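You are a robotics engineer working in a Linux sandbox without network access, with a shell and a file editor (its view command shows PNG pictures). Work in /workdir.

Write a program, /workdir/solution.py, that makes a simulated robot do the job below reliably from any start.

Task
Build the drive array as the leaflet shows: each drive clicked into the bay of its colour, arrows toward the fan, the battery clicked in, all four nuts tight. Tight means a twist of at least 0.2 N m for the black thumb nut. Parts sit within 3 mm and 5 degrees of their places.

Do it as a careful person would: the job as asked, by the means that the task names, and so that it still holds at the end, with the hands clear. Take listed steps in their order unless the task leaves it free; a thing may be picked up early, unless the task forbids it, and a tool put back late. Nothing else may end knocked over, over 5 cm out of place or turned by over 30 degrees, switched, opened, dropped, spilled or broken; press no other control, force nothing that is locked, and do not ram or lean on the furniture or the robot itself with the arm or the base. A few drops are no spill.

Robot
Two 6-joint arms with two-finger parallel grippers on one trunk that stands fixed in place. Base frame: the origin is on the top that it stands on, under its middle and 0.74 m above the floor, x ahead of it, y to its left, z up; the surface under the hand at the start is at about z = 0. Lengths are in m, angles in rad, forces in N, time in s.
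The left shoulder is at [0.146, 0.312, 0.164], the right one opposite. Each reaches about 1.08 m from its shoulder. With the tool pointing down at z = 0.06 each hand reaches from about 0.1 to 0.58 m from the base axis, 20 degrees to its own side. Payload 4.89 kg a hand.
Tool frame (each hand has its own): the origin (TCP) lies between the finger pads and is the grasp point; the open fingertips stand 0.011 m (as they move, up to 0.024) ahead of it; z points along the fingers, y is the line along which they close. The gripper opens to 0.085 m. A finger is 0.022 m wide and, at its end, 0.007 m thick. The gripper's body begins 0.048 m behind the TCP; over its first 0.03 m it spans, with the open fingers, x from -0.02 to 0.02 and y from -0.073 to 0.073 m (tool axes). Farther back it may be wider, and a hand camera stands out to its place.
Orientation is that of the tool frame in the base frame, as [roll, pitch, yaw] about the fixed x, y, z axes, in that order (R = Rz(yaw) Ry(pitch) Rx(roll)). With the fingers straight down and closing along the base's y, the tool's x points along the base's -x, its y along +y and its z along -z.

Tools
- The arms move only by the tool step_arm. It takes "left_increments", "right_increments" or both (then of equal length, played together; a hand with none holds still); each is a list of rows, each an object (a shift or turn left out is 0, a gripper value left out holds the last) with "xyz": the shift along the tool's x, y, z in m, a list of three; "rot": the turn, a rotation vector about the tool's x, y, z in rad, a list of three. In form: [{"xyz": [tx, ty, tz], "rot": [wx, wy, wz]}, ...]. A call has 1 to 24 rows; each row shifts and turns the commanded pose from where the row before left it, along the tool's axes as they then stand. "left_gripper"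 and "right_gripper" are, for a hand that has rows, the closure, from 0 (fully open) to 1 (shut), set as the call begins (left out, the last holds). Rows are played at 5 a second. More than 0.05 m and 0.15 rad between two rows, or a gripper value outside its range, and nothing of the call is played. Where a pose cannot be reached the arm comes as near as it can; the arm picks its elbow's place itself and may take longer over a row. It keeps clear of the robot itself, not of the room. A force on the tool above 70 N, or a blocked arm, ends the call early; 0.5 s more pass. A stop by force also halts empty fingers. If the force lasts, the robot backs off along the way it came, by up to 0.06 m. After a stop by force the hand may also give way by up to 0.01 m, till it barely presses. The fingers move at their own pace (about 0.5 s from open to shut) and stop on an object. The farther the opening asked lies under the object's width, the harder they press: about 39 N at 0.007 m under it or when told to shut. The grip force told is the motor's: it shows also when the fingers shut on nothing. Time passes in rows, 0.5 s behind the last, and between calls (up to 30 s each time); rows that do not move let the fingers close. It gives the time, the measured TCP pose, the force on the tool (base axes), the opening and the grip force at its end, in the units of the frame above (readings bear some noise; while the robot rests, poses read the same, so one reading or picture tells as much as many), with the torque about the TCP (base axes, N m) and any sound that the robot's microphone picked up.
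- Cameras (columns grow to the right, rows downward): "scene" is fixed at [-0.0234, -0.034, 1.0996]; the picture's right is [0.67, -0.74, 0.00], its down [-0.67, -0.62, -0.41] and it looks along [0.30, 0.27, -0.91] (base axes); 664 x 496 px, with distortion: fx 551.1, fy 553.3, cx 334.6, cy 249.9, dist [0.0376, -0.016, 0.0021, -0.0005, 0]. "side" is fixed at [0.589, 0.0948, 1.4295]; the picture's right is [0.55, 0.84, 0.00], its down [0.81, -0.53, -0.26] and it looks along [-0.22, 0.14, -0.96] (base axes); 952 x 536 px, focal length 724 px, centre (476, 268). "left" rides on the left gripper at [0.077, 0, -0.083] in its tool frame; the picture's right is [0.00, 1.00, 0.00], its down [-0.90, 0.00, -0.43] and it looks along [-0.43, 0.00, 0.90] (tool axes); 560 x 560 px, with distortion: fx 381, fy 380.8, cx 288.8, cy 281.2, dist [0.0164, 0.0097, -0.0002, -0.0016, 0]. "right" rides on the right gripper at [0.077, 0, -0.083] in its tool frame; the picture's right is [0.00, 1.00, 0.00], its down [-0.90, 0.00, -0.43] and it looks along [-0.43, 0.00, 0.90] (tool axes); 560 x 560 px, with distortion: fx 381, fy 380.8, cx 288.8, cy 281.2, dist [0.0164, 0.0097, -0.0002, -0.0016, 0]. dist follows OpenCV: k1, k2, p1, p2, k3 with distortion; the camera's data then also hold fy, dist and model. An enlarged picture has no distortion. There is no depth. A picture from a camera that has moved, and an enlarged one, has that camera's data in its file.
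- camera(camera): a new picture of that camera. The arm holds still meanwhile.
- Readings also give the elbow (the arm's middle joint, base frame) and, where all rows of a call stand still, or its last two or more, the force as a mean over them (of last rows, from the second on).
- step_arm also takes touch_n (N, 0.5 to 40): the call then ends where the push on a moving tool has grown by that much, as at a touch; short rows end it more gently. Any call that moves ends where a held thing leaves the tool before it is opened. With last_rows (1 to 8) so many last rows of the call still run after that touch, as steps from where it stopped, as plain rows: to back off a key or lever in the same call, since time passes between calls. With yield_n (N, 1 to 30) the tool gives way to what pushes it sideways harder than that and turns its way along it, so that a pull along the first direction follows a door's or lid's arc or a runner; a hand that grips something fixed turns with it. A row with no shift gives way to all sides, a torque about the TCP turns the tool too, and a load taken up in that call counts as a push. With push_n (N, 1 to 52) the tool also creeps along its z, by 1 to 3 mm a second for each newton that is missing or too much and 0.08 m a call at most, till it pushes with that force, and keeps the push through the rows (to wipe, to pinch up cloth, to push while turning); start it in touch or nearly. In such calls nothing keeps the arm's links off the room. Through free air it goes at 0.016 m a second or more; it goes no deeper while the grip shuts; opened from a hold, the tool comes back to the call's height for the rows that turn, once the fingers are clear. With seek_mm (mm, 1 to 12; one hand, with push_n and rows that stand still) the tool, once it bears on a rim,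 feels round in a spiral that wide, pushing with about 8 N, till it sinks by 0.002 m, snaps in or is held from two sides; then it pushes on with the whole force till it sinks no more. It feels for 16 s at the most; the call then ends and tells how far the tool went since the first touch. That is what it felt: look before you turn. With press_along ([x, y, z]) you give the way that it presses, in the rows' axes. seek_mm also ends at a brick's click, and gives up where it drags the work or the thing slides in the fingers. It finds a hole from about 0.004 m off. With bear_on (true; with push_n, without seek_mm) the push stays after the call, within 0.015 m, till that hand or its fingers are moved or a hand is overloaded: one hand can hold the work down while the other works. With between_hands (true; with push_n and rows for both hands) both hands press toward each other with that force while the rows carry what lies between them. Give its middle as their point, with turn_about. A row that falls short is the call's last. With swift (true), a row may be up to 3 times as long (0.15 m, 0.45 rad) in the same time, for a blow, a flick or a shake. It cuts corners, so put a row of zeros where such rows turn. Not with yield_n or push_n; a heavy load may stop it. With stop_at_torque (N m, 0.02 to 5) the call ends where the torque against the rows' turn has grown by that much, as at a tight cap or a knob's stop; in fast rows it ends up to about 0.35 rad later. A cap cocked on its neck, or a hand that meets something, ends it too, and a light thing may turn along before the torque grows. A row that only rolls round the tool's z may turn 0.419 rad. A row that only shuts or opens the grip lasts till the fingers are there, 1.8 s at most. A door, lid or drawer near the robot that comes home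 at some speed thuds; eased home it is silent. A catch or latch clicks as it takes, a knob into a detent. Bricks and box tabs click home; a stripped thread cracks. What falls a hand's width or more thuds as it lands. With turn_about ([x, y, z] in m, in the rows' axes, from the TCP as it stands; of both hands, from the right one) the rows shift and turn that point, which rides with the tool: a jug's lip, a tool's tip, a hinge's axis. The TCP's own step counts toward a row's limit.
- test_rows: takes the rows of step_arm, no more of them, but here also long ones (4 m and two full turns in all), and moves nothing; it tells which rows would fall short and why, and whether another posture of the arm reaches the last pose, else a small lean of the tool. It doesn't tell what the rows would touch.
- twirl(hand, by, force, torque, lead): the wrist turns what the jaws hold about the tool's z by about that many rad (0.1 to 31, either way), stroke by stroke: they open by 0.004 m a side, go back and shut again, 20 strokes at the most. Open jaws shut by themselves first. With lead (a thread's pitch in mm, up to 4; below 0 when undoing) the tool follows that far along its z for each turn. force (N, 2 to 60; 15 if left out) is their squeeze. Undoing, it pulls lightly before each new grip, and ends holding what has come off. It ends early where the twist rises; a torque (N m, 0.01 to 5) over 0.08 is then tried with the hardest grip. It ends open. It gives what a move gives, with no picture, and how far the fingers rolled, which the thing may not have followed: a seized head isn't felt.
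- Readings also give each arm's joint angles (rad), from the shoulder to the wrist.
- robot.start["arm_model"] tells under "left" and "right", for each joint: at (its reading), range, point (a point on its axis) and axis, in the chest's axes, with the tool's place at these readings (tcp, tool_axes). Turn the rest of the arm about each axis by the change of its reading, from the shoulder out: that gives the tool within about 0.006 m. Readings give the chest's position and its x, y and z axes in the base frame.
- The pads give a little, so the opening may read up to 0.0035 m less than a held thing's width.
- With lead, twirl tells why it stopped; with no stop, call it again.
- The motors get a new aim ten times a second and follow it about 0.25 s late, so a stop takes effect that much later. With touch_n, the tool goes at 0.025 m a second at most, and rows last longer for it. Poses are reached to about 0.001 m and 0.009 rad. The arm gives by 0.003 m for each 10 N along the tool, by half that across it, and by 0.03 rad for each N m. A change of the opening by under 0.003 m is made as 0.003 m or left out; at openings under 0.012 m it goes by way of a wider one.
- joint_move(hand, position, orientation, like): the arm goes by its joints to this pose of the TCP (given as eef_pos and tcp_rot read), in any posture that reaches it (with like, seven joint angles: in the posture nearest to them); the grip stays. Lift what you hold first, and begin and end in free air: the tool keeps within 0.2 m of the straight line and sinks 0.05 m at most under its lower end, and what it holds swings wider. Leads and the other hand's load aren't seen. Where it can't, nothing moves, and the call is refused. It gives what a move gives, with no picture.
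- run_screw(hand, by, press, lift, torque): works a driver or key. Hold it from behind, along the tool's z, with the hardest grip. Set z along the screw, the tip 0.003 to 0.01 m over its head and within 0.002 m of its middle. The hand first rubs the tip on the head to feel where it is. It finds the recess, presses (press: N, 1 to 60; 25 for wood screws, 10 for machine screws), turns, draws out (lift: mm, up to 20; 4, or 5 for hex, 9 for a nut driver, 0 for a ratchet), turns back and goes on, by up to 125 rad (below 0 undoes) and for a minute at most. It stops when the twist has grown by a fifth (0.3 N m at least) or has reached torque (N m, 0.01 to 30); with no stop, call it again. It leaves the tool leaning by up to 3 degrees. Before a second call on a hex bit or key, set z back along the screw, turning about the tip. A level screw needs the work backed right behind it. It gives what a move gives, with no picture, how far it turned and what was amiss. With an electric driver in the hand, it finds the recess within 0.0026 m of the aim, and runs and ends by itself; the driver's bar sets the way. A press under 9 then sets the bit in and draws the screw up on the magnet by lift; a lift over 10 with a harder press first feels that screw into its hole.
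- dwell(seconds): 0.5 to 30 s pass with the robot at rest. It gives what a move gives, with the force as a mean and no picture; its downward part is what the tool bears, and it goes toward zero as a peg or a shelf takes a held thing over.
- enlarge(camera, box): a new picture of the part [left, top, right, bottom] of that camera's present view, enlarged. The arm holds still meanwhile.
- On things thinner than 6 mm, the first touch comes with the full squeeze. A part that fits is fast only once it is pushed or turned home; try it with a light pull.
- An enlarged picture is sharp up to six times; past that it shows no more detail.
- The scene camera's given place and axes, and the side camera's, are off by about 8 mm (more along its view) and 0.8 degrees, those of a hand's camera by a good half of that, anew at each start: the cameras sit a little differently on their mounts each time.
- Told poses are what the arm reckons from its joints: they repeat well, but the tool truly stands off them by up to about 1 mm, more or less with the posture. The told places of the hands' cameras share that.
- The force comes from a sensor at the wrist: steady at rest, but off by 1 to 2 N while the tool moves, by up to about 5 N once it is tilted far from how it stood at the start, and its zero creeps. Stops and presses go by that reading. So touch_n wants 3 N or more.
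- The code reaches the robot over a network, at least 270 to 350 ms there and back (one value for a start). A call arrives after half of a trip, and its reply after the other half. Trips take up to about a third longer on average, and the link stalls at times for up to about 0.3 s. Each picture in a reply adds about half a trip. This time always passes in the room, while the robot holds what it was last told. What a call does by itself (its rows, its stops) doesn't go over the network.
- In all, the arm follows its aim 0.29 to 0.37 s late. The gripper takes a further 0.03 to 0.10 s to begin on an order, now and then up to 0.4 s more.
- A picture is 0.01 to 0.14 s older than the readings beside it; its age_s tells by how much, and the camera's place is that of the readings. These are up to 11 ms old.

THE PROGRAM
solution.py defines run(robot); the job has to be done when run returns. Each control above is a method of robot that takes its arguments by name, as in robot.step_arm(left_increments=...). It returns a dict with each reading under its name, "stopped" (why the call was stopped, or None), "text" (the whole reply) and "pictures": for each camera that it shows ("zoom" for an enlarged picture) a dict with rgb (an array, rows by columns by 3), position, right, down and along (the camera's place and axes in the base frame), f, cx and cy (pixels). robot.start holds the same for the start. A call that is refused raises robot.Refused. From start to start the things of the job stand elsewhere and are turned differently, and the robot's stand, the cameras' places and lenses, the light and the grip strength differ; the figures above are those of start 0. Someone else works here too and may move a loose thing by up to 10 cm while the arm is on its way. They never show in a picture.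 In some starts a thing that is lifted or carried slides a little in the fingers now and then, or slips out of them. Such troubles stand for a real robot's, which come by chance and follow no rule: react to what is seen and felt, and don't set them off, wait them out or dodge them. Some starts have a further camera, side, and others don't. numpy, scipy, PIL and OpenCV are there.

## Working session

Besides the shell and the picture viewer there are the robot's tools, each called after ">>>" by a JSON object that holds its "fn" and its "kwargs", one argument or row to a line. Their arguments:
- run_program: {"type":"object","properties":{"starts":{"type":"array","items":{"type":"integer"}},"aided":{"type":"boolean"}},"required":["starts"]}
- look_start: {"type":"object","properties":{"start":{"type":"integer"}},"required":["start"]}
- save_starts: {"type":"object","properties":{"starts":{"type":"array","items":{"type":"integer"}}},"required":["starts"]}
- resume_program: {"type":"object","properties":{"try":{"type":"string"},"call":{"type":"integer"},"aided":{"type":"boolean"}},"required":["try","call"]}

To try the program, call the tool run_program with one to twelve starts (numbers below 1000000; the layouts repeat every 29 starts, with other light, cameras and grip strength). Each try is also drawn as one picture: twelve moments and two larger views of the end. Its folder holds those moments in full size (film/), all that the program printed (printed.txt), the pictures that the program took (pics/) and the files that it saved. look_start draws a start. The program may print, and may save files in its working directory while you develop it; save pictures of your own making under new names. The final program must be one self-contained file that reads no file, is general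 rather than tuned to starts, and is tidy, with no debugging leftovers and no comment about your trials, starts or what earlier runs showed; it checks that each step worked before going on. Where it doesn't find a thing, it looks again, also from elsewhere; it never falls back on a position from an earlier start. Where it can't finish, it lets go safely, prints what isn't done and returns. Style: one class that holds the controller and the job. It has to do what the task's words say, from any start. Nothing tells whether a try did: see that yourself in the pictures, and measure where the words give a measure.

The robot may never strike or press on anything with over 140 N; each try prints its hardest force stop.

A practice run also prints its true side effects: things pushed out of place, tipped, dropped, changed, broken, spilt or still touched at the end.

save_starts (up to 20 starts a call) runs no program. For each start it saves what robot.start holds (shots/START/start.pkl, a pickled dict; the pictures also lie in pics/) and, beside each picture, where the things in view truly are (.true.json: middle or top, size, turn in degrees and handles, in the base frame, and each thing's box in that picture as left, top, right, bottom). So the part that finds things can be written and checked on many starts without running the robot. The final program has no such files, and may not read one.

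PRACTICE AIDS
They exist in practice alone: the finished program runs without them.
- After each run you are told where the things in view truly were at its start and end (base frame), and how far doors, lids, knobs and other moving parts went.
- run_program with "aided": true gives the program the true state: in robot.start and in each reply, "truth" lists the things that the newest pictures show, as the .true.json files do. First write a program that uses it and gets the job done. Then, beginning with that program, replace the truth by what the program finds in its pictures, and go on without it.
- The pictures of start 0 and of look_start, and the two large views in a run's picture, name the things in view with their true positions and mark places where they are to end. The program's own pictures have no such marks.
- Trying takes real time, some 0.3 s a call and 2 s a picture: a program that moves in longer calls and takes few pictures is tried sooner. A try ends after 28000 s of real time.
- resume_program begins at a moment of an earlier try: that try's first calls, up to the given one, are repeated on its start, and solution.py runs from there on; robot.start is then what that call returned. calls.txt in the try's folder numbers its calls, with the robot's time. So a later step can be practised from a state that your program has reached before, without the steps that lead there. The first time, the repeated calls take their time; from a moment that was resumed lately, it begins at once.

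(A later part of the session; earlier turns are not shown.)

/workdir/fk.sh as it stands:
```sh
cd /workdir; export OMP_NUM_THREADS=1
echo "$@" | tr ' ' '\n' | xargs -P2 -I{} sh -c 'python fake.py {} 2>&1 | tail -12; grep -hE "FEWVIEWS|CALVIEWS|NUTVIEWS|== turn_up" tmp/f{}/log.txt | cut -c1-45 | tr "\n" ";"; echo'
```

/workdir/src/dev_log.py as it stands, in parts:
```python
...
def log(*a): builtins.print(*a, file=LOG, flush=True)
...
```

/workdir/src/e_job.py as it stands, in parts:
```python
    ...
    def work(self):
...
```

>>> {"fn": "run_program", "kwargs": {
  "starts": [0,4,9]
}}

```text
start 0: the program ran to its end; ended at 2025 s after 965 calls; force stops 1, the hardest at 70 N; side effects: none; picture: runs/010_start0/film.png
truly, at the start (base frame, m): black fan cassette middle [0.425, 0.045, 0.058], turned -90.0 degrees; white dust filter middle [0.425, -0.015, 0.062], turned -90.0 degrees; silver top plate middle [0.428, 0.24, 0.029], turned -90.0 degrees; silver sleeve middle [0.245, 0.05, 0.052], turned -90.0 degrees; silver sleeve middle [0.245, -0.005, 0.052], turned -90.0 degrees; silver sleeve middle [0.31, 0.05, 0.052], turned -90.0 degrees; silver sleeve middle [0.31, -0.005, 0.052], turned -90.0 degrees; red drive middle [0.29, 0.5, 0.061], turned -90.0 degrees; yellow drive middle [0.29, 0.42, 0.061], turned -90.0 degrees; green drive middle [0.29, 0.54, 0.061], turned -90.0 degrees; blue drive middle [0.29, 0.46, 0.061], turned -90.0 degrees; orange battery middle [0.388, 0.476, 0.045], turned -105.0 degrees; black thumb nut middle [0.074, 0.229, 0.008], turned 36.0 degrees; black thumb nut middle [0.359, -0.11, 0.01], turned -76.0 degrees; black thumb nut middle [0.137, -0.002, 0.008], turned 38.0 degrees; black thumb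 nut middle [0.458, -0.124, 0.015], turned -165.0 degrees
truly, at the end (base frame, m): black fan cassette middle [0.282, 0.178, 0.068], turned -89.0 degrees; white dust filter middle [0.283, 0.143, 0.072], turned -89.0 degrees; silver top plate middle [0.281, 0.242, 0.151], turned -89.0 degrees; silver sleeve middle [0.333, 0.121, 0.088], turned -88.0 degrees; silver sleeve middle [0.328, 0.365, 0.088], turned -20.0 degrees; silver sleeve middle [0.228, 0.362, 0.088], turned -21.0 degrees; silver sleeve middle [0.233, 0.119, 0.088], turned -56.0 degrees; red drive middle [0.279, 0.316, 0.071], turned -89.0 degrees; yellow drive middle [0.28, 0.283, 0.071], turned -89.0 degrees; green drive middle [0.28, 0.25, 0.071], turned -89.0 degrees; blue drive middle [0.281, 0.217, 0.071], turned -89.0 degrees; orange battery middle [0.278, 0.352, 0.055], turned -89.0 degrees; black thumb nut middle [0.362, 0.133, 0.017], turned -85.0 degrees; black thumb nut middle [0.444, 0.089, 0.017], turned 146.0 degrees; black thumb nut middle [0.233, 0.119, 0.143], turned 37.0 degrees; black thumb nut middle [0.328, 0.365, 0.143], turned 62.0 degrees
nut: the fingers did not get hold of it
nut: it has come off its post
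nut: the fingers did not get hold of it
nut: the fingers did not get hold of it
nut: no grip on it is in reach
nut: no grip on it is in reach
nut: no grip on it is in reach
nut: no grip on it is in reach
nut: no grip on it is in reach
nut: no grip on it is in reach
nut: no grip on it is in reach
nut: no grip on it is in reach
nut: no grip on it is in reach
nut: no grip on it is in reach
nut: no grip on it is in reach
nut: it slipped out of the fingers
Stopped: too many attempts have failed. Not done: nut, nut.

start 4: the program ran to its end; ended at 3797 s after 1644 calls; force stops 0; side effects: none; picture: runs/010_start4/film.png
truly, at the start (base frame, m): black fan cassette middle [0.392, -0.304, 0.031], turned 163.0 degrees; white dust filter middle [0.375, -0.165, 0.062], turned -90.0 degrees; silver top plate middle [0.378, 0.09, 0.029], turned -90.0 degrees; silver sleeve middle [0.195, -0.1, 0.052], turned -90.0 degrees; silver sleeve middle [0.195, -0.155, 0.052], turned -90.0 degrees; silver sleeve middle [0.26, -0.1, 0.052], turned -90.0 degrees; silver sleeve middle [0.26, -0.155, 0.052], turned -90.0 degrees; red drive middle [0.24, 0.35, 0.061], turned -90.0 degrees; yellow drive middle [0.24, 0.27, 0.061], turned -90.0 degrees; green drive middle [0.24, 0.39, 0.061], turned -90.0 degrees; blue drive middle [0.24, 0.31, 0.061], turned -90.0 degrees; orange battery middle [0.334, 0.269, 0.045], turned -39.0 degrees; black thumb nut middle [0.019, -0.165, 0.008], turned 151.0 degrees; black thumb nut middle [0.296, -0.206, 0.017], turned -80.0 degrees; black thumb nut middle [0.107, -0.166, 0.008], turned -79.0 degrees; black thumb nut middle [0.113, -0.04, 0.008], turned 57.0 degrees
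truly, at the end (base frame, m): black fan cassette middle [0.224, 0.014, 0.068], turned -83.0 degrees; white dust filter middle [0.229, -0.022, 0.072], turned -83.0 degrees; silver top plate middle [0.215, 0.077, 0.153], turned -83.0 degrees; silver sleeve middle [0.183, -0.051, 0.088], turned -79.0 degrees; silver sleeve middle [0.151, 0.191, 0.088], turned -34.0 degrees; silver sleeve middle [0.282, -0.038, 0.088], turned -45.0 degrees; silver sleeve middle [0.249, 0.204, 0.088], turned -39.0 degrees; red drive middle [0.206, 0.15, 0.071], turned -83.0 degrees; yellow drive middle [0.211, 0.117, 0.071], turned -83.0 degrees; green drive middle [0.215, 0.084, 0.071], turned -82.0 degrees; blue drive middle [0.219, 0.052, 0.071], turned -83.0 degrees; orange battery middle [0.202, 0.186, 0.055], turned -83.0 degrees; black thumb nut middle [0.182, -0.051, 0.147], turned 90.0 degrees; black thumb nut middle [0.281, -0.038, 0.147], turned -124.0 degrees; black thumb nut middle [0.25, 0.204, 0.143], turned -5.0 degrees; black thumb nut middle [0.15, 0.191, 0.143], turned 108.0 degrees
nut: it does not get tight
nut: it does not get tight
nut: it has come off its post
nut: it has come off its post
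nut: it does not get tight
nut: it does not get tight
nut: it does not get tight
nut: it does not get tight
nut: it does not get tight
nut: it does not get tight
nut: it does not get tight
nut: it does not get tight
nut: it does not get tight
nut: it does not get tight
nut: it does not get tight
nut: it does not get tight
Stopped: too many attempts have failed. Not done: nut.

start 9: the program ran to its end; ended at 1784 s after 724 calls; force stops 0; side effects: none; picture: runs/010_start9/film.png
truly, at the start (base frame, m): black fan cassette middle [0.303, -0.1, 0.058], turned -7.0 degrees; white dust filter middle [0.375, -0.165, 0.062], turned -90.0 degrees; silver top plate middle [0.378, 0.09, 0.029], turned -90.0 degrees; silver sleeve middle [0.195, -0.1, 0.052], turned -90.0 degrees; silver sleeve middle [0.195, -0.155, 0.052], turned -90.0 degrees; silver sleeve middle [0.26, -0.1, 0.052], turned -90.0 degrees; silver sleeve middle [0.26, -0.155, 0.052], turned -90.0 degrees; red drive middle [0.24, 0.35, 0.061], turned -90.0 degrees; yellow drive middle [0.24, 0.27, 0.061], turned -90.0 degrees; green drive middle [0.24, 0.39, 0.061], turned -90.0 degrees; blue drive middle [0.24, 0.31, 0.061], turned -90.0 degrees; orange battery middle [0.396, 0.29, 0.045], turned 161.0 degrees; black thumb nut middle [0.098, -0.223, 0.008], turned -139.0 degrees; black thumb nut middle [0.274, -0.235, 0.017], turned 148.0 degrees; black thumb nut middle [0.374, -0.265, 0.013], turned -177.0 degrees; black thumb nut middle [0.197, -0.242, 0.017], turned 10.0 degrees
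truly, at the end (base frame, m): black fan cassette middle [0.227, 0.027, 0.068], turned -90.0 degrees; white dust filter middle [0.227, -0.009, 0.072], turned -90.0 degrees; silver top plate middle [0.227, 0.09, 0.151], turned -90.0 degrees; silver sleeve middle [0.277, 0.212, 0.088], turned -67.0 degrees; silver sleeve middle [0.178, 0.212, 0.088], turned -41.0 degrees; silver sleeve middle [0.276, -0.032, 0.088], turned -70.0 degrees; silver sleeve middle [0.176, -0.031, 0.088], turned -66.0 degrees; red drive middle [0.227, 0.164, 0.071], turned -90.0 degrees; yellow drive middle [0.227, 0.131, 0.071], turned -90.0 degrees; green drive middle [0.227, 0.098, 0.071], turned -90.0 degrees; blue drive middle [0.227, 0.065, 0.071], turned -90.0 degrees; orange battery middle [0.227, 0.2, 0.055], turned 90.0 degrees; black thumb nut middle [0.177, 0.212, 0.143], turned -151.0 degrees; black thumb nut middle [0.277, -0.032, 0.143], turned 151.0 degrees; black thumb nut middle [0.177, -0.032, 0.143], turned 132.0 degrees; black thumb nut middle [0.277, 0.212, 0.143], turned 14.0 degrees
nut: no grip on it is in reach
nut: no grip on it is in reach
nut: no grip on it is in reach
nut: the fingers did not get hold of it
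The drive array is built.
```

```bash
cd /workdir
ls runs/010_start9 | head; grep -n "=====\|PRINT" runs/010_start9/log.txt | cut -c1-110; sed -n 1,110p runs/010_start9/log.txt | cut -c1-200
```

```text
calls.txt
film
film.png
index.pkl
log.txt
pics
printed.txt
solution.py
69:===== install battery [396.2 291.1 45.0] y71.1 t0.4
96:===== install yellow [240.0 270.8 61.3] y0.1 t0.2
121:===== install blue [240.1 310.9 61.5] y0.0 t0.3
151:===== install red [239.9 350.7 61.4] y-0.1 t0.2
179:===== install green [239.8 391.6 61.5] y-0.0 t0.9
217:===== install fan [303.2 -99.3 58.4] y83.1 t0.2
244:===== install filter [374.9 -164.7 62.6] y-0.2 t0.5
271:===== install sleeve [195.1 -154.4 52.7] y-3.4 t0.1
300:===== install sleeve [194.9 -99.3 52.8] y-1.0 t0.2
331:===== install sleeve [260.1 -154.5 52.7] y-1.2 t0.2
360:===== install sleeve [259.9 -99.2 52.9] y5.9 t0.3
387:===== install plate [378.0 90.5 11.7] y0.0 t0.3
436:===== inspect nut [274.4 -235.2 17.0] y0.0 t0.0
445:===== install nut [274.5 -234.3 17.6] y42.1 t0.1
482:===== inspect nut [196.4 -241.2 17.0] y0.0 t0.0
491:===== install nut [197.5 -241.3 17.5] y25.6 t0.2
493:===== turn_up nut [197.5 -241.3 17.5] y25.6 t0.2
510:===== inspect nut [377.8 10.5 19.1] y45.0 t0.2
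519:===== install nut [378.0 10.7 17.5] y9.7 t0.3
563:===== inspect nut [98.9 -223.2 8.0] y0.0 t0.0
572:===== install nut [98.6 -222.4 8.4] y-4.1 t1.3
574:===== turn_up nut [98.6 -222.4 8.4] y-4.1 t1.3
591:===== inspect nut [98.6 -149.5 9.6] y90.2 t0.2
600:===== install nut [99.3 -149.3 8.7] y61.3 t0.6
639:===== inspect nut [373.4 -266.7 8.0] y0.0 t0.0
648:===== install nut [374.9 -264.6 13.2] y2.9 t90.0
650:===== turn_up nut [374.9 -264.6 13.2] y2.9 t90.0
653:PRINT nut: no grip on it is in reach
654:===== recover nut [374.9 -264.6 13.2] y2.9 t90.0
663:===== inspect nut [7.4 382.8 12.5] y0.0 t0.0
667:===== inspect nut [375.4 -265.6 8.0] y0.0 t0.0
676:===== install nut [374.9 -264.8 13.2] y2.8 t89.9
678:===== turn_up nut [374.9 -264.8 13.2] y2.8 t89.9
681:PRINT nut: no grip on it is in reach
682:===== recover nut [374.9 -264.8 13.2] y2.8 t89.9
691:===== inspect nut [373.9 -265.8 8.0] y0.0 t0.0
700:===== install nut [374.9 -264.6 13.0] y2.4 t90.1
702:===== turn_up nut [374.9 -264.6 13.0] y2.4 t90.1
705:PRINT nut: no grip on it is in reach
706:===== recover nut [374.9 -264.6 13.0] y2.4 t90.1
715:===== inspect nut [408.4 -424.8 12.5] y0.0 t0.0
724:===== inspect nut [373.9 -267.1 8.0] y0.0 t0.0
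733:===== install nut [374.9 -264.6 13.4] y3.3 t90.1
735:===== turn_up nut [374.9 -264.6 13.4] y3.3 t90.1
746:PRINT nut: the fingers did not get hold of it
747:===== recover nut [374.7 -264.7 12.8] y2.5 t90.1
756:===== inspect nut [375.2 -265.7 8.0] y0.0 t0.0
765:===== install nut [375.2 -264.1 13.0] y-3.9 t89.9
767:===== turn_up nut [375.2 -264.1 13.0] y-3.9 t89.9
789:===== inspect nut [378.6 170.5 17.3] y-89.8 t0.1
798:===== install nut [378.2 171.0 15.4] y-178.9 t0.6
840:PRINT The drive array is built.
1 step R 1s [608.7 -401.0 419.8] [-0.0 0.1 180.0] F [-0.2 0.3 -0.6] g85.0  
2 step R 3s [479.9 -401.3 479.7] [-0.0 0.3 -180.0] F [0.1 0.3 0.0] g85.0  
3 step L 5s [552.5 96.4 419.2] [-0.0 0.1 -180.0] F [0.1 0.0 0.0] g85.0  
4 step L 6s [479.6 96.3 479.3] [-0.0 0.1 -180.0] F [-0.3 0.6 0.0] g85.0  
6 step L 10s [15.1 260.5 584.6] [0.0 -0.2 128.4] F [-0.6 0.8 -0.2] g85.0  
8 step R 15s [275.5 245.5 362.5] [0.1 -17.1 -108.2] F [0.0 -0.1 -0.8] g85.0 c=0.0 
9 pic find_chassis [0, 0, 560, 560]
11 step R 20s [245.2 112.5 248.3] [0.1 -8.0 166.5] F [0.2 0.4 -0.0] g85.0 c=0.0 
12 pic calibrate [173, 104, 392, 323]
14 step R 23s [220.8 236.8 282.3] [-0.0 -17.0 -153.0] F [0.2 -0.6 -0.1] g85.0 c=0.0 
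15 pic calibrate [57, 112, 273, 328]
17 step R 27s [218.3 86.0 246.9] [-0.0 5.9 -107.7] F [0.2 0.5 0.1] g85.0 c=0.0 
18 pic calibrate [166, 94, 394, 321]
20 step R 30s [346.9 130.6 282.3] [0.1 -16.9 -107.6] F [0.1 -0.7 -0.1] g85.0 c=0.0 
21 pic calibrate [310, 118, 513, 321]
23 step R 33s [119.1 64.4 327.8] [-0.0 -8.1 -61.5] F [-0.7 0.2 -1.0] g85.0 c=0.0 
24 pic calibrate [72, 120, 265, 313]
26 step R 36s [172.6 137.6 220.3] [-0.1 -19.7 -21.4] F [-1.0 0.6 -0.9] g85.0 c=0.0 
27 pic calibrate [158, 92, 412, 345]
29 step R 39s [257.8 232.6 282.5] [-0.1 -17.3 -38.5] F [-1.1 0.5 -0.7] g85.0 c=0.0 
30 pic calibrate [299, 109, 524, 335]
CAL [-0.9 1.4 -5.4 2.4 -1.3 4.5] [228.0 90.6 46.0] y0.0 t0.0
32 step R 44s [306.0 320.3 346.0] [0.1 -19.7 38.0] F [-1.0 1.0 -0.1] g85.0 c=0.0 
33 pic survey [0, 0, 560, 560]
35 step R 48s [299.1 210.3 345.7] [0.0 -19.6 -26.5] F [-1.0 0.3 -1.1] g85.0 c=0.0 
36 pic survey [0, 0, 560, 560]
38 step R 52s [395.9 55.2 345.8] [-0.2 -19.4 -125.5] F [0.0 -0.4 -0.9] g85.0 c=0.0 
39 pic survey [0, 0, 560, 560]
41 step R 56s [409.2 -138.1 345.6] [0.1 -19.5 -141.1] F [0.3 -1.1 -0.5] g85.0 c=0.0 
42 pic survey [0, 0, 560, 560]
44 step R 59s [421.2 -310.1 346.5] [0.0 -19.4 -162.8] F [0.7 -0.5 -0.2] g85.0 c=0.0 
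45 pic survey [0, 0, 560, 560]
47 step R 62s [168.0 -277.3 346.2] [0.1 -19.2 -127.0] F [-0.2 -0.2 -0.8] g85.0 c=0.0 
48 pic survey [0, 0, 560, 560]
50 step R 65s [145.9 -116.1 345.5] [-0.0 -19.7 -106.0] F [-0.1 0.7 -0.7] g85.0 c=0.0 
51 pic survey [0, 0, 560, 560]
53 step R 68s [138.7 66.2 345.5] [0.0 -19.6 -99.0] F [-0.1 0.0 -1.0] g85.0 c=0.0 
54 pic survey [0, 0, 560, 560]
56 step R 71s [135.0 245.8 345.4] [0.2 -19.5 -96.8] F [-0.4 -0.1 -0.4] g85.0 c=0.0 
57 pic survey [0, 0, 560, 560]
59 step R 76s [193.7 354.9 345.5] [0.1 -19.4 175.2] F [0.2 0.4 0.3] g85.0 c=0.0 
60 pic survey [0, 0, 560, 560]
SIGHT battery 0.79 [396.2 291.1 45.0] y71.1 t0.4
SIGHT yellow 0.79 [240.0 270.8 61.3] y0.1 t0.2
SIGHT blue 0.83 [240.1 310.9 61.5] y0.0 t0.3
SIGHT red 0.80 [239.9 350.7 61.4] y-0.1 t0.2
SIGHT green 0.74 [239.8 391.6 61.5] y-0.0 t0.9
SIGHT fan 0.71 [303.2 -99.3 58.4] y83.1 t0.2
SIGHT filter 0.80 [374.9 -164.7 62.6] y-0.2 t0.5
SIGHT sleeve 0.85 [195.1 -154.4 52.7] y-3.4 t0.1; 0.82 [194.9 -99.3 52.8] y-1.0 t0.2; 0.80 [260.1 -154.5 52.7] y-1.2 t0.2; 0.79 [259.9 -99.2 52.9] y5.9 t0.3
SIGHT plate 0.81 [378.0 90.5 11.7] y0.0 t0.3
SIGHT nut 0.94 [274.5 -234.4 17.0] y0.0 t0.0; 0.90 [196.5 -241.9 17.0] y0.0 t0.0; 0.79 [99.0 -222.4 8.0] y0.0 t0.0; 0.62 [373.5 -265.9 8.0] y0.0 t0.0; 0.48 [336.0 -315.4 8.0] y0.0 t0.0; 0.41 [7.5 383.
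62 step R 104s [192.9 -320.5 585.6] [-0.0 0.1 163.4] F [-0.6 0.1 -0.6] g85.0  
64 step L 108s [212.3 105.3 249.4] [0.2 -8.1 32.9] F [0.6 0.4 -0.7] g85.0 c=0.0 
65 pic calibrate [166, 85, 418, 337]
67 step L 111s [318.5 36.2 284.2] [0.1 -16.9 72.9] F [-0.3 1.1 -0.7] g85.0 c=0.0 
68 pic calibrate [60, 118, 264, 321]
70 step L 114s [212.7 143.8 246.8] [-0.1 5.7 118.9] F [0.4 0.2 0.0] g85.0 c=0.0 
71 pic calibrate [171, 84, 416, 330]
73 step L 117s [156.2 19.2 284.0] [-0.1 -17.0 118.8] F [-0.9 0.7 -0.3] g85.0 c=0.0 
74 pic calibrate [304, 110, 523, 329]
76 step L 121s [266.1 229.8 327.8] [-0.0 -8.1 165.0] F [0.1 0.8 -0.1] g85.0 c=0.0 
77 pic calibrate [70, 124, 255, 309]
79 step L 124s [280.8 140.0 221.3] [0.0 -19.5 -154.9] F [0.2 -0.3 0.4] g85.0 c=0.0 
80 pic calibrate [161, 88, 421, 348]
82 step L 127s [291.9 13.1 284.2] [0.1 -16.8 -172.6] F [-0.3 -0.4 0.5] g85.0 c=0.0 
83 pic calibrate [324, 127, 509, 312]
CAL [2.2 -0.3 5.7 -1.4 1.5 3.7] [227.9 89.8 44.5] y-0.0 t0.0
===== install battery [396.2 291.1 45.0] y71.1 t0.4
WAY left cost 0.09 gap 32 grip [-0.0 0.0 37.3] y0.0 t0.0 take [396.1 290.9 82.3] y71.1 t0.4 put [227.9 199.8 91.8] y-0.0 t0.0
87 step L 134s [396.1 290.4 131.0] [0.0 0.2 -109.0] F [0.4 0.9 -0.3] g32.0 c=0.62 
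88 pic take battery [165, 176, 398, 410]
  fit take battery battery 0.86 [395.9 289.6 44.0] y71.2 t0.2 from first start [-0.2 -1.6 -0.9]
89 step L 136s [395.8 290.2 116.3] [-0.1 0.2 -109.0] F [0.4 0.3 -0.1] g32.0  
90 step L 137s [396.0 289.0 116.4] [0.2 0.9 -109.0] F [0.0 0.3 -0.0] g32.0  
91 step L 140s [396.4 289.1 80.9] [0.2 0.9 -109.0] F [0.1 0.1 0.0] g32.0 touch_n=5 
92 step L 142s [396.3 289.1 80.9] [0.1 0.9 -109.0] F [-0.3 0.3 0.5] g19.9 c=1.0 
93 step L 143s [395.6 289.4 116.1] [0.1 0.9 -109.0] F [0.3 0.3 -1.3] g19.9  
95 step L 149s [228.0 200.1 135.8] [-0.1 0.1 179.9] F [1.1 0.2 -2.0] g19.9  
96 pic enter battery/measure [74, 123, 488, 537]
  fit measure battery 0.83 [227.9 199.7 99.1] y-0.2 t0.9 from first start [0.1 -0.2 -2.5]
INHAND [0.2 -0.2 36.8] y180.0 t179.1 moved [0.2 -0.2 -0.5]
  fit track_chassis chassis 0.89 [227.6 89.5 44.1] y-0.0 t0.0 from first start [-0.2 -0.2 -0.4]
GOAL [227.6 199.5 54.0] y-0.0 t0.0
97 step L 151s [226.7 199.9 123.3] [0.7 1.0 179.9] F [0.7 0.2 -1.4] g19.9  
98 step L 152s [227.6 199.9 122.7] [0.2 0.4 179.9] F [0.2 0.3 -1.1] g19.9  
99 step L 155s [227.8 200.1 108.2] [0.2 0.4 179.9] F [0.4 0.6 -0.1] g19.9 touch_n=4 
100 step L 158s [227.7 199.8 90.8] [0.2 0.5 179.9] F [-0.3 1.2 1.9] g19.9 touch_n=30 heard: snap | stopped in row 9 (left hand): TOUCH
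101 step L 159s [227.7 199.9 90.9] [0.2 0.5 179.9] F [1.4 0.0 -3.7] g19.9  
102 step L 161s [227.7 199.9 90.8] [0.2 0.5 179.9] F [0.5 0.3 0.0] g27.3 c=0.68 
103 step L 163s [227.5 200.3 151.5] [0.2 0.5 179.9] F [-0.2 0.6 0.2] g27.3  
104 pic push_home battery/offset battery [31, 64, 520, 553]
  fit track_chassis chassis 0.88 [227.6 89.3 44.0] y-0.0 t0.0 from first start [-0.0 -0.2 -0.0]
  fit offset battery battery 0.79 [227.7 199.3 54.4] y0.0 t0.0 from first start [0.1 -0.0 0.3]
OFFSET [0.1 -0.0 0.3] y0.0 t0.1
===== install yellow [240.0 270.8 61.3] y0.1 t0.2
WAY left cost 0.23 gap 25 grip [1.9 0.0 53.4] y0.0 t8.0 take [241.7 270.9 114.6] y0.1 t7.8 put [229.5 130.3 123.4] y-0.0 t8.0
108 step L 167s [242.1 271.0 165.0] [0.1 -8.0 179.8] F [-0.1 0.9 0.2] g24.6 c=0.71 
109 pic take yellow [145, 179, 415, 449]
  fit take yellow yellow 0.92 [239.7 269.6 60.5] y-0.1 t0.2 from first start [-0.3 -1.2 -0.7]
110 step L 169s [240.8 270.0 149.1] [0.5 -7.5 179.8] F [0.5 0.3 -0.2] g24.6  
111 step L 172s [241.4 270.1 113.6] [0.5 -7.5 179.8] F [0.1 0.7 0.6] g24.6 touch_n=5 
112 step L 174s [241.4 270.2 113.7] [0.5 -7.5 179.8] F [-0.0 0.5 0.7] g13.3 c=1.0 
113 step L 175s [241.0 269.4 148.8] [0.5 -7.5 179.8] F [-0.1 0.3 -1.0] g13.3  
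115 step L 180s [229.4 129.6 168.8] [0.0 -7.9 179.8] F [0.6 0.1 -1.6] g12.9  
116 pic enter yellow/measure [81, 152, 488, 560]
  fit measure yellow 0.89 [227.6 129.3 114.8] y-0.2 t0.5 from first start [-0.2 -0.1 -3.1]
INHAND [-5.1 -0.1 53.6] y180.0 t172.6 moved [0.5 -0.1 0.5]
  fit track_chassis chassis 0.89 [227.9 89.8 43.8] y-0.0 t0.1 from first start [0.3 0.4 -0.2]
GOAL [227.9 130.7 69.8] y-0.0 t0.1
```

View /workdir/runs/010_start9/film.png

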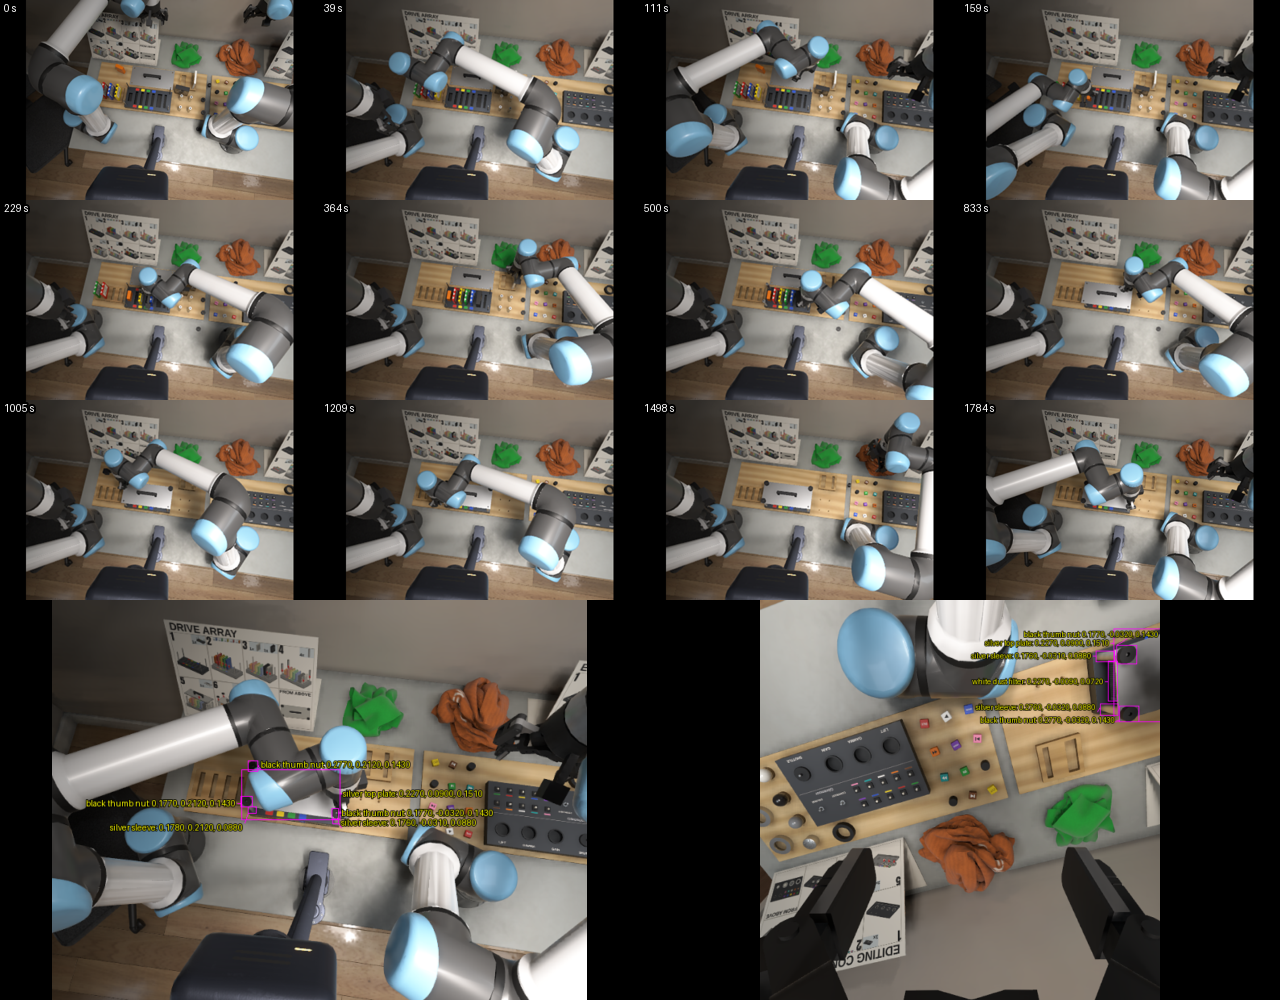

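```bash
cd /workdir && cat > lg.sh <<'EOF'
# lg.sh RUN from to
sed -n "$2,$3p" /workdir/runs/$1/log.txt | grep -v "pic survey\|pic inspect\|pic recover" | grep -vE "step . [0-9]+s.*g85\.[0-9] c=0.0 $" | sed -e 's/ step / /; s/stopped in row \([0-9]*\) ([a-z]* hand): /r\1 /; s/from first start/d/; s/ *$//' | cut -c1-${4:-260}
EOF
bash lg.sh 010_start9 387 482 400; echo ......; bash lg.sh 010_start9 733 840 400
```

```text
===== install plate [378.0 90.5 11.7] y0.0 t0.3
WAY right cost 0.05 gap 28 grip [-0.0 -0.0 42.9] y90.0 t0.0 take [378.2 90.3 54.7] y90.0 t0.3 put [228.0 90.9 176.5] y90.1 t0.0
333 pic  [99, 0, 481, 382]
  fit track_chassis chassis 0.83 [227.9 90.6 46.0] y0.0 t0.0 d [-0.0 -0.4 -0.1]
335 R 559s [379.7 85.6 243.9] [-0.1 -0.3 -89.9] F [0.3 0.1 -0.0] g28.5 c=0.67
336 pic take plate [111, 0, 471, 360]
  fit take plate plate 0.79 [378.1 90.7 11.4] y-0.0 t0.2 d [0.1 0.3 -0.3]
337 R 562s [378.2 90.6 90.1] [0.2 0.2 -89.9] F [-0.3 0.3 0.3] g28.5
338 R 564s [378.1 90.5 89.1] [0.2 0.2 -89.9] F [-0.7 0.3 0.6] g28.5
339 R 566s [377.7 90.5 53.8] [0.2 0.2 -89.9] F [0.3 -0.1 0.7] g28.5 touch_n=5
340 R 568s [377.8 90.5 53.9] [-0.2 0.1 -90.0] F [0.5 -0.5 0.5] g16.0 c=1.0
341 R 570s [378.1 90.8 88.6] [-0.2 0.0 -90.0] F [0.0 -0.3 -4.4] g16.0
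343 R 574s [229.2 87.1 209.9] [-0.2 -0.4 -90.1] F [-1.0 0.3 -4.2] g16.0
344 pic enter plate/measure [0, 0, 560, 560]
  fit measure plate 0.76 [229.5 87.5 168.3] y-0.1 t0.4 d [-0.3 0.3 -2.2]
INHAND [-0.4 0.3 42.1] y-90.0 t179.8 moved [-0.4 0.3 -0.8]
GOAL [227.9 90.6 133.5] y0.0 t0.0
345 R 576s [228.0 90.1 197.2] [-0.2 0.1 -90.1] F [-0.3 0.3 -3.8] g16.0
346 R 577s [227.8 90.3 196.1] [0.3 0.2 -90.1] F [-0.5 -0.0 -3.8] g16.0
347 R 580s [228.4 90.3 180.6] [0.3 0.2 -90.1] F [-0.6 0.2 -3.6] g16.0 touch_n=4
348 R 582s [228.7 90.8 176.1] [0.1 0.2 -90.1] F [-0.8 -0.7 2.0] g16.0 touch_n=15
349 R 583s [228.7 90.7 176.1] [0.2 0.2 -90.1] F [-0.9 0.1 -3.8] g16.0
350 R 585s [228.7 90.8 176.0] [0.2 0.2 -90.1] F [-0.6 0.2 -0.6] g23.0 c=0.73
351 R 587s [228.9 90.9 375.8] [0.2 0.2 -90.1] F [-0.8 -0.2 0.1] g23.0
352 pic push_home plate/offset plate [92, 0, 489, 397]
  fit offset plate plate 0.76 [228.8 90.5 133.4] y-0.1 t0.5 d [0.9 -0.1 -0.1]
OFFSET [0.9 -0.1 -0.1] y-0.1 t0.5
355 pic  [0, 0, 560, 560]
358 pic  [0, 0, 560, 560]
361 pic  [0, 0, 560, 560]
364 pic  [0, 0, 560, 560]
367 pic  [0, 0, 560, 560]
370 pic  [0, 0, 560, 560]
373 pic  [0, 0, 560, 560]
376 pic  [0, 0, 560, 560]
379 pic  [0, 0, 560, 560]
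382 pic  [0, 0, 560, 560]
SIGHT nut 0.95 [274.4 -235.2 17.0] y0.0 t0.0; 0.92 [196.4 -241.2 17.0] y0.0 t0.0; 0.81 [98.9 -223.2 8.0] y0.0 t0.0; 0.60 [373.4 -266.7 8.0] y0.0 t0.0; 0.49 [335.9 -314.7 8.0] y0.0 t0.0; 0.39 [7.4 382.8 12.5] y0.0 t0.0; 0.39 [406.4 -421.2 12.5] y0.0 t0.0
===== inspect nut [274.4 -235.2 17.0] y0.0 t0.0
385 pic  [195, 112, 401, 318]
388 pic  [198, 126, 401, 330]
391 pic  [182, 129, 385, 332]
  fit nut 0.92 3 views
INSPECT True [274.5 -234.3 17.6] y42.1 t0.1
===== install nut [274.5 -234.3 17.6] y42.1 t0.1
WAY right cost 0.23 gap 38 grip [0.0 -0.0 19.0] y180.0 t0.0 take [274.4 -234.3 36.6] y12.1 t0.1 put [277.9 -31.3 162.1] y45.0 t0.0
395 R 649s [274.3 -239.3 88.0] [0.3 -0.3 -167.8] F [-0.3 -0.0 0.4] g37.8 c=0.55
396 pic take nut [235, 223, 372, 360]
  fit take nut nut 0.85 [274.6 -234.4 17.7] y-167.6 t0.0 d [0.1 -0.2 0.1]
397 R 651s [273.7 -234.6 72.4] [0.4 0.2 -167.8] F [-0.2 -0.0 0.2] g37.8
398 R 652s [275.1 -234.4 71.4] [-0.2 -0.2 -167.8] F [-0.3 0.0 0.5] g37.8
399 R 655s [275.7 -234.5 36.0] [-0.2 -0.2 -167.8] F [-0.1 0.0 0.5] g37.8 touch_n=5
400 R 657s [275.7 -234.5 36.0] [-0.2 -0.2 -167.8] F [-0.2 -0.1 0.7] g27.3 c=1.0
401 R 658s [275.1 -233.5 71.1] [-0.2 -0.2 -167.8] F [-0.7 -0.4 -0.5] g27.3
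403 R 661s [279.7 -34.5 212.9] [0.2 -0.2 -134.9] F [-0.7 0.5 0.3] g27.3
404 pic enter nut/measure [191, 254, 391, 453]
  fit measure nut 0.86 [279.1 -35.4 195.0] y-134.9 t0.3 d [-0.1 0.1 -2.0]
INHAND [1.0 0.2 17.9] y0.0 t179.9 moved [1.0 0.2 -1.1]
  fit target nut post 0.78 [278.1 -31.4 147.1] y0.0 t0.0 d [1.7 1.4 -0.0]
GOAL [278.1 -31.4 143.1] y-135.0 t0.0
405 R 663s [278.3 -31.2 178.8] [0.9 -0.3 -135.0] F [-0.5 0.3 0.2] g27.3
406 R 665s [279.3 -31.5 178.8] [-0.6 0.2 -135.0] F [-0.5 0.1 0.6] g27.3
407 R 667s [279.1 -30.9 168.1] [-0.5 0.2 -135.0] F [-1.3 0.2 1.2] g26.9 touch_n=4 r8 TOUCH
408 twir R 695s [278.1 -31.9 166.6] [-0.6 -0.2 -119.2] F [-0.3 0.2 0.2] g41.0 by=6 lead=1.0 torque=0.3 fingers rolled: 6.004 | strokes: 4
409 R 697s [278.0 -32.0 186.6] [-0.6 -0.2 -119.2] F [-0.3 -0.1 0.3] g41.0 c=0.53
410 pic tighten nut/offset nut [187, 221, 407, 441]
  fit offset nut nut 0.88 [278.3 -31.2 149.1] y-119.1 t0.1 d [0.3 0.1 6.0]
OFFSET [-0.3 0.2 6.0] y15.9 t0.1
411 R 699s [278.0 -30.8 169.2] [0.6 0.1 -118.7] F [0.2 0.0 0.3] g41.0
412 twir R 762s [278.2 -31.7 165.9] [0.6 0.2 71.0] F [-0.4 0.0 0.8] g41.0 by=25 lead=1.0 torque=0.3 fingers rolled: 18.675 | strokes: 7
413 R 763s [278.2 -31.6 186.0] [0.6 0.2 71.0] F [-0.4 -0.5 0.3] g41.0 c=0.53
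414 pic tighten nut/offset nut [180, 210, 414, 445]
  fit offset nut nut 0.86 [278.8 -31.0 146.4] y-108.1 t0.2 d [0.9 0.4 3.3]
OFFSET [-0.9 0.3 3.3] y26.9 t0.2
415 R 765s [279.1 -31.3 166.2] [0.0 -0.2 71.0] F [-0.4 0.1 0.4] g41.0
416 twir R 833s [278.5 -31.6 163.5] [-0.0 0.8 -141.7] F [-0.7 0.1 0.6] g40.2 by=25 lead=1.0 torque=0.3 fingers rolled: 13.648 | strokes: 7 | stopped: the twist at the wrist rose to the torque asked for
417 R 834s [278.4 -31.4 183.8] [-0.0 0.8 -141.7] F [-0.8 -0.1 0.5] g40.2 c=0.53
418 pic tighten nut/offset nut [177, 227, 387, 437]
  fit offset nut nut 0.86 [277.8 -31.5 144.4] y-133.9 t0.2 d [-0.2 -0.2 1.3]
OFFSET [0.3 0.0 1.3] y1.1 t0.2
419 R 836s [278.4 -31.7 223.5] [-0.0 0.8 -141.7] F [-0.9 -0.3 0.5] g40.2
===== inspect nut [196.4 -241.2 17.0] y0.0 t0.0
......
===== install nut [374.9 -264.6 13.4] y3.3 t90.1
WAY None
===== turn_up nut [374.9 -264.6 13.4] y3.3 t90.1
WAY right cost 1.74 gap 38 grip [24.9 0.0 13.5] y0.0 t60.0 take [380.7 -277.9 37.7] y86.3 t32.1 put [72.9 -150.2 21.5] y180.0 t60.0
633 R 1481s [391.5 -278.5 86.5] [-13.6 29.6 -93.5] F [-1.6 1.0 1.4] g37.8 c=0.55
634 pic turn_up nut/take nut [218, 158, 366, 306]
  fit take nut nut 0.80 [374.7 -264.7 12.8] y2.5 t90.1 d [-0.2 -0.0 -0.6]
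635 R 1483s [388.9 -276.1 71.4] [-15.4 28.9 -94.4] F [-1.2 0.8 1.5] g37.8
636 R 1484s [390.3 -277.5 71.4] [-15.9 28.8 -94.6] F [-1.4 1.0 1.5] g37.8
637 R 1486s [389.1 -277.5 71.3] [-15.5 29.4 -94.4] F [-1.8 0.7 1.5] g37.8
638 R 1488s [380.8 -278.5 37.2] [-15.5 29.4 -94.4] F [-1.4 0.5 1.2] g37.8 touch_n=5
639 R 1490s [381.2 -279.5 39.8] [-15.7 29.3 -94.4] F [-2.8 -1.7 7.5] g21.5 c=1.0
640 R 1494s [381.3 -280.5 41.8] [-15.9 29.3 -94.4] F [-1.1 1.0 1.7] g38.2 c=0.55
PRINT nut: the fingers did not get hold of it
===== recover nut [374.7 -264.7 12.8] y2.5 t90.1
641 R 1495s [389.5 -277.6 75.9] [-15.3 29.4 -94.7] F [-1.9 1.0 1.4] g38.2
644 pic look_again nut [0, 0, 560, 560]
647 pic look_again nut [0, 0, 560, 560]
650 pic look_again nut [0, 0, 560, 560]
SIGHT nut 0.61 [375.2 -265.7 8.0] y0.0 t0.0; 0.47 [336.2 -315.2 8.0] y0.0 t0.0; 0.31 [520.7 -195.2 12.5] y0.0 t0.0; 0.16 [262.7 -313.7 8.0] y0.0 t0.0
===== inspect nut [375.2 -265.7 8.0] y0.0 t0.0
653 pic  [199, 126, 394, 322]
656 pic  [197, 128, 393, 325]
659 pic  [194, 128, 393, 326]
  fit nut 0.87 3 views
INSPECT True [375.2 -264.1 13.0] y-3.9 t89.9
===== install nut [375.2 -264.1 13.0] y-3.9 t89.9
WAY None
===== turn_up nut [375.2 -264.1 13.0] y-3.9 t89.9
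661 R 1528s [191.1 -321.6 584.3] [-0.2 0.2 162.9] F [-1.5 0.5 0.1] g85.0
WAY left cost 2.09 gap 38 grip [-24.9 0.0 13.5] y180.0 t60.0 take [370.2 -277.3 37.5] y92.1 t31.3 put [377.9 194.6 30.5] y90.0 t60.0
665 L 1534s [358.5 -280.1 85.7] [10.7 29.8 -88.4] F [0.4 1.2 -1.8] g38.2 c=0.55
666 pic turn_up nut/take nut [191, 157, 350, 316]
  fit take nut nut 0.85 [375.0 -264.9 11.3] y-2.5 t90.2 d [-0.2 -0.8 -1.7]
667 L 1536s [364.1 -277.2 71.4] [10.7 30.2 -88.0] F [0.4 1.6 -1.6] g37.8
668 L 1538s [364.1 -278.8 70.3] [11.3 30.3 -87.7] F [0.1 1.6 -1.4] g38.2
669 L 1539s [363.8 -277.8 69.8] [11.3 29.6 -88.3] F [-0.1 1.4 -1.4] g38.2
670 L 1542s [369.1 -277.9 35.6] [11.3 29.6 -88.3] F [-0.1 1.7 -1.5] g38.2 touch_n=5
671 L 1544s [369.0 -277.8 35.7] [11.3 29.6 -88.3] F [0.2 1.6 -1.3] g25.4 c=1.0
672 L 1545s [369.1 -278.3 70.6] [11.3 29.6 -88.3] F [0.4 1.6 -1.9] g25.4
674 L 1552s [376.0 192.3 65.2] [-0.5 -59.8 -89.9] F [1.3 -0.1 2.4] g25.4
675 L 1553s [376.0 192.3 65.2] [-0.6 -59.8 -89.7] F [1.4 -0.2 2.5] g25.4
676 pic turn_up nut/set_down/measure [179, 241, 381, 444]
  fit measure nut 0.86 [375.8 168.5 50.9] y-90.3 t0.6 d [-0.1 0.8 -3.3]
INHAND [-0.1 0.1 27.9] y-0.0 t120.7 moved [-0.8 0.1 -0.4]
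677 L 1555s [378.1 192.5 43.3] [0.1 -59.3 -90.5] F [1.6 -0.1 2.4] g25.4
678 L 1557s [377.9 193.5 43.1] [0.1 -59.3 -90.0] F [1.6 0.1 2.7] g25.4
679 L 1559s [378.7 194.5 31.6] [0.2 -59.3 -90.0] F [1.9 -0.3 3.1] g25.4 touch_n=3.5 r6 TOUCH
680 L 1561s [378.6 194.5 31.6] [0.2 -59.3 -90.0] F [1.7 -0.1 2.5] g33.1 c=0.61
681 L 1562s [378.3 193.5 81.8] [0.2 -59.3 -90.0] F [1.2 0.0 2.5] g33.1
===== inspect nut [378.6 170.5 17.3] y-89.8 t0.1
684 pic  [175, 123, 388, 336]
687 pic  [181, 115, 397, 331]
690 pic  [172, 109, 389, 327]
  fit nut 0.90 3 views
INSPECT True [378.2 171.0 15.4] y-178.9 t0.6
===== install nut [378.2 171.0 15.4] y-178.9 t0.6
WAY left cost 0.46 gap 38 grip [-0.0 0.0 22.0] y0.0 t0.0 take [378.4 170.9 37.4] y-58.9 t0.6 put [177.9 -31.4 165.1] y-90.0 t0.0
694 L 1582s [377.0 167.0 87.4] [0.8 -0.8 120.5] F [0.9 0.3 0.3] g37.8 c=0.55
695 pic take nut [219, 214, 366, 361]
  fit take nut nut 0.87 [378.0 171.1 16.0] y-59.0 t0.5 d [-0.2 0.1 0.6]
696 L 1584s [377.6 171.7 73.0] [-0.3 -0.3 121.1] F [1.2 0.2 0.4] g37.8
697 L 1586s [378.8 170.6 73.4] [0.1 -0.5 121.1] F [0.9 0.2 0.6] g37.8
698 L 1588s [377.9 171.8 73.1] [0.1 -0.5 121.1] F [0.9 0.3 0.4] g37.8
699 L 1590s [377.6 171.7 37.8] [0.1 -0.5 121.1] F [0.9 0.4 0.5] g37.8 touch_n=5
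700 L 1592s [377.6 171.7 37.9] [0.3 0.0 121.1] F [1.1 0.3 0.6] g26.1 c=1.0
701 L 1593s [378.0 171.7 73.2] [0.3 -0.1 121.1] F [0.9 0.3 -0.1] g26.1
703 L 1598s [175.2 -32.9 217.6] [0.2 0.0 89.4] F [1.3 -0.2 -0.3] g26.1
704 pic enter nut/measure [167, 245, 392, 470]
  fit measure nut 0.86 [175.4 -33.2 196.9] y-90.7 t0.3 d [-0.1 1.0 -1.7]
INHAND [0.3 -0.2 21.1] y-180.0 t179.9 moved [0.3 -0.2 -0.9]
  fit target nut post 0.78 [178.2 -31.7 147.1] y0.0 t0.1 d [1.7 1.2 -0.0]
GOAL [178.2 -31.7 143.1] y-90.0 t0.0
705 L 1600s [178.5 -31.7 182.9] [-0.2 -0.2 90.0] F [1.2 0.5 0.1] g26.1
706 L 1602s [178.2 -31.7 181.4] [0.2 0.4 90.0] F [0.9 0.4 0.4] g26.1
707 L 1603s [177.8 -31.9 182.5] [-0.3 0.3 90.0] F [1.2 0.5 0.2] g26.1
708 L 1606s [178.0 -31.9 169.5] [-0.3 0.3 90.0] F [1.2 0.3 1.0] g25.0 touch_n=4 r9 TOUCH
709 twir L 1634s [178.0 -32.5 168.5] [-0.0 0.7 106.3] F [1.0 0.6 0.1] g37.8 by=6 lead=1.0 torque=0.3 fingers rolled: 6.004 | strokes: 4
710 L 1635s [177.9 -32.4 188.7] [-0.0 0.7 106.3] F [0.8 0.6 0.1] g41.3 c=0.53
711 pic tighten nut/offset nut [173, 211, 408, 446]
  fit offset nut nut 0.89 [177.7 -31.5 147.8] y-83.2 t0.2 d [-0.3 -0.1 4.7]
OFFSET [0.1 -0.3 4.7] y6.8 t0.2
712 L 1638s [177.8 -31.2 168.3] [-0.2 -0.6 106.3] F [0.9 0.6 0.2] g41.3
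713 L 1639s [177.8 -31.0 168.4] [0.5 0.4 106.3] F [0.9 0.5 0.4] g41.3
714 twir L 1703s [177.6 -32.0 165.0] [-0.5 -0.3 -33.8] F [1.1 0.3 0.6] g37.8 by=25 lead=1.0 torque=0.3 fingers rolled: 18.151 | strokes: 7
715 L 1705s [177.5 -31.8 185.4] [-0.5 -0.3 -33.8] F [1.0 0.8 0.4] g41.3 c=0.53
716 pic tighten nut/offset nut [143, 203, 408, 468]
  fit offset nut nut 0.88 [178.4 -32.9 145.0] y-74.8 t0.2 d [0.5 -1.6 1.9]
OFFSET [1.6 0.5 1.9] y15.2 t0.2
717 L 1707s [179.2 -32.5 164.9] [-0.4 0.7 -33.8] F [0.8 0.4 0.2] g41.3
718 L 1708s [177.8 -32.8 164.7] [-0.5 -0.2 -33.8] F [0.9 0.6 0.4] g41.3
719 L 1710s [179.0 -32.7 164.7] [-0.5 -0.2 -33.8] F [0.9 0.6 0.3] g41.3
720 twir L 1778s [177.0 -31.8 162.6] [0.4 -0.2 109.8] F [0.9 0.3 0.0] g37.8 by=25 lead=1.0 torque=0.3 fingers rolled: 14.102 | strokes: 7 | stopped: the twist at the wrist rose to the torque asked for
721 L 1780s [176.9 -31.6 182.8] [0.4 -0.2 109.8] F [0.6 0.6 0.4] g41.3 c=0.53
722 pic tighten nut/offset nut [168, 217, 418, 468]
  fit offset nut nut 0.88 [176.4 -31.4 142.6] y-90.6 t0.2 d [-1.6 0.0 -0.5]
OFFSET [-0.0 -1.6 -0.5] y-0.6 t0.2
723 L 1782s [176.7 -31.6 222.7] [0.4 -0.2 109.8] F [0.7 0.4 0.4] g41.3
PRINT The drive array is built.
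```

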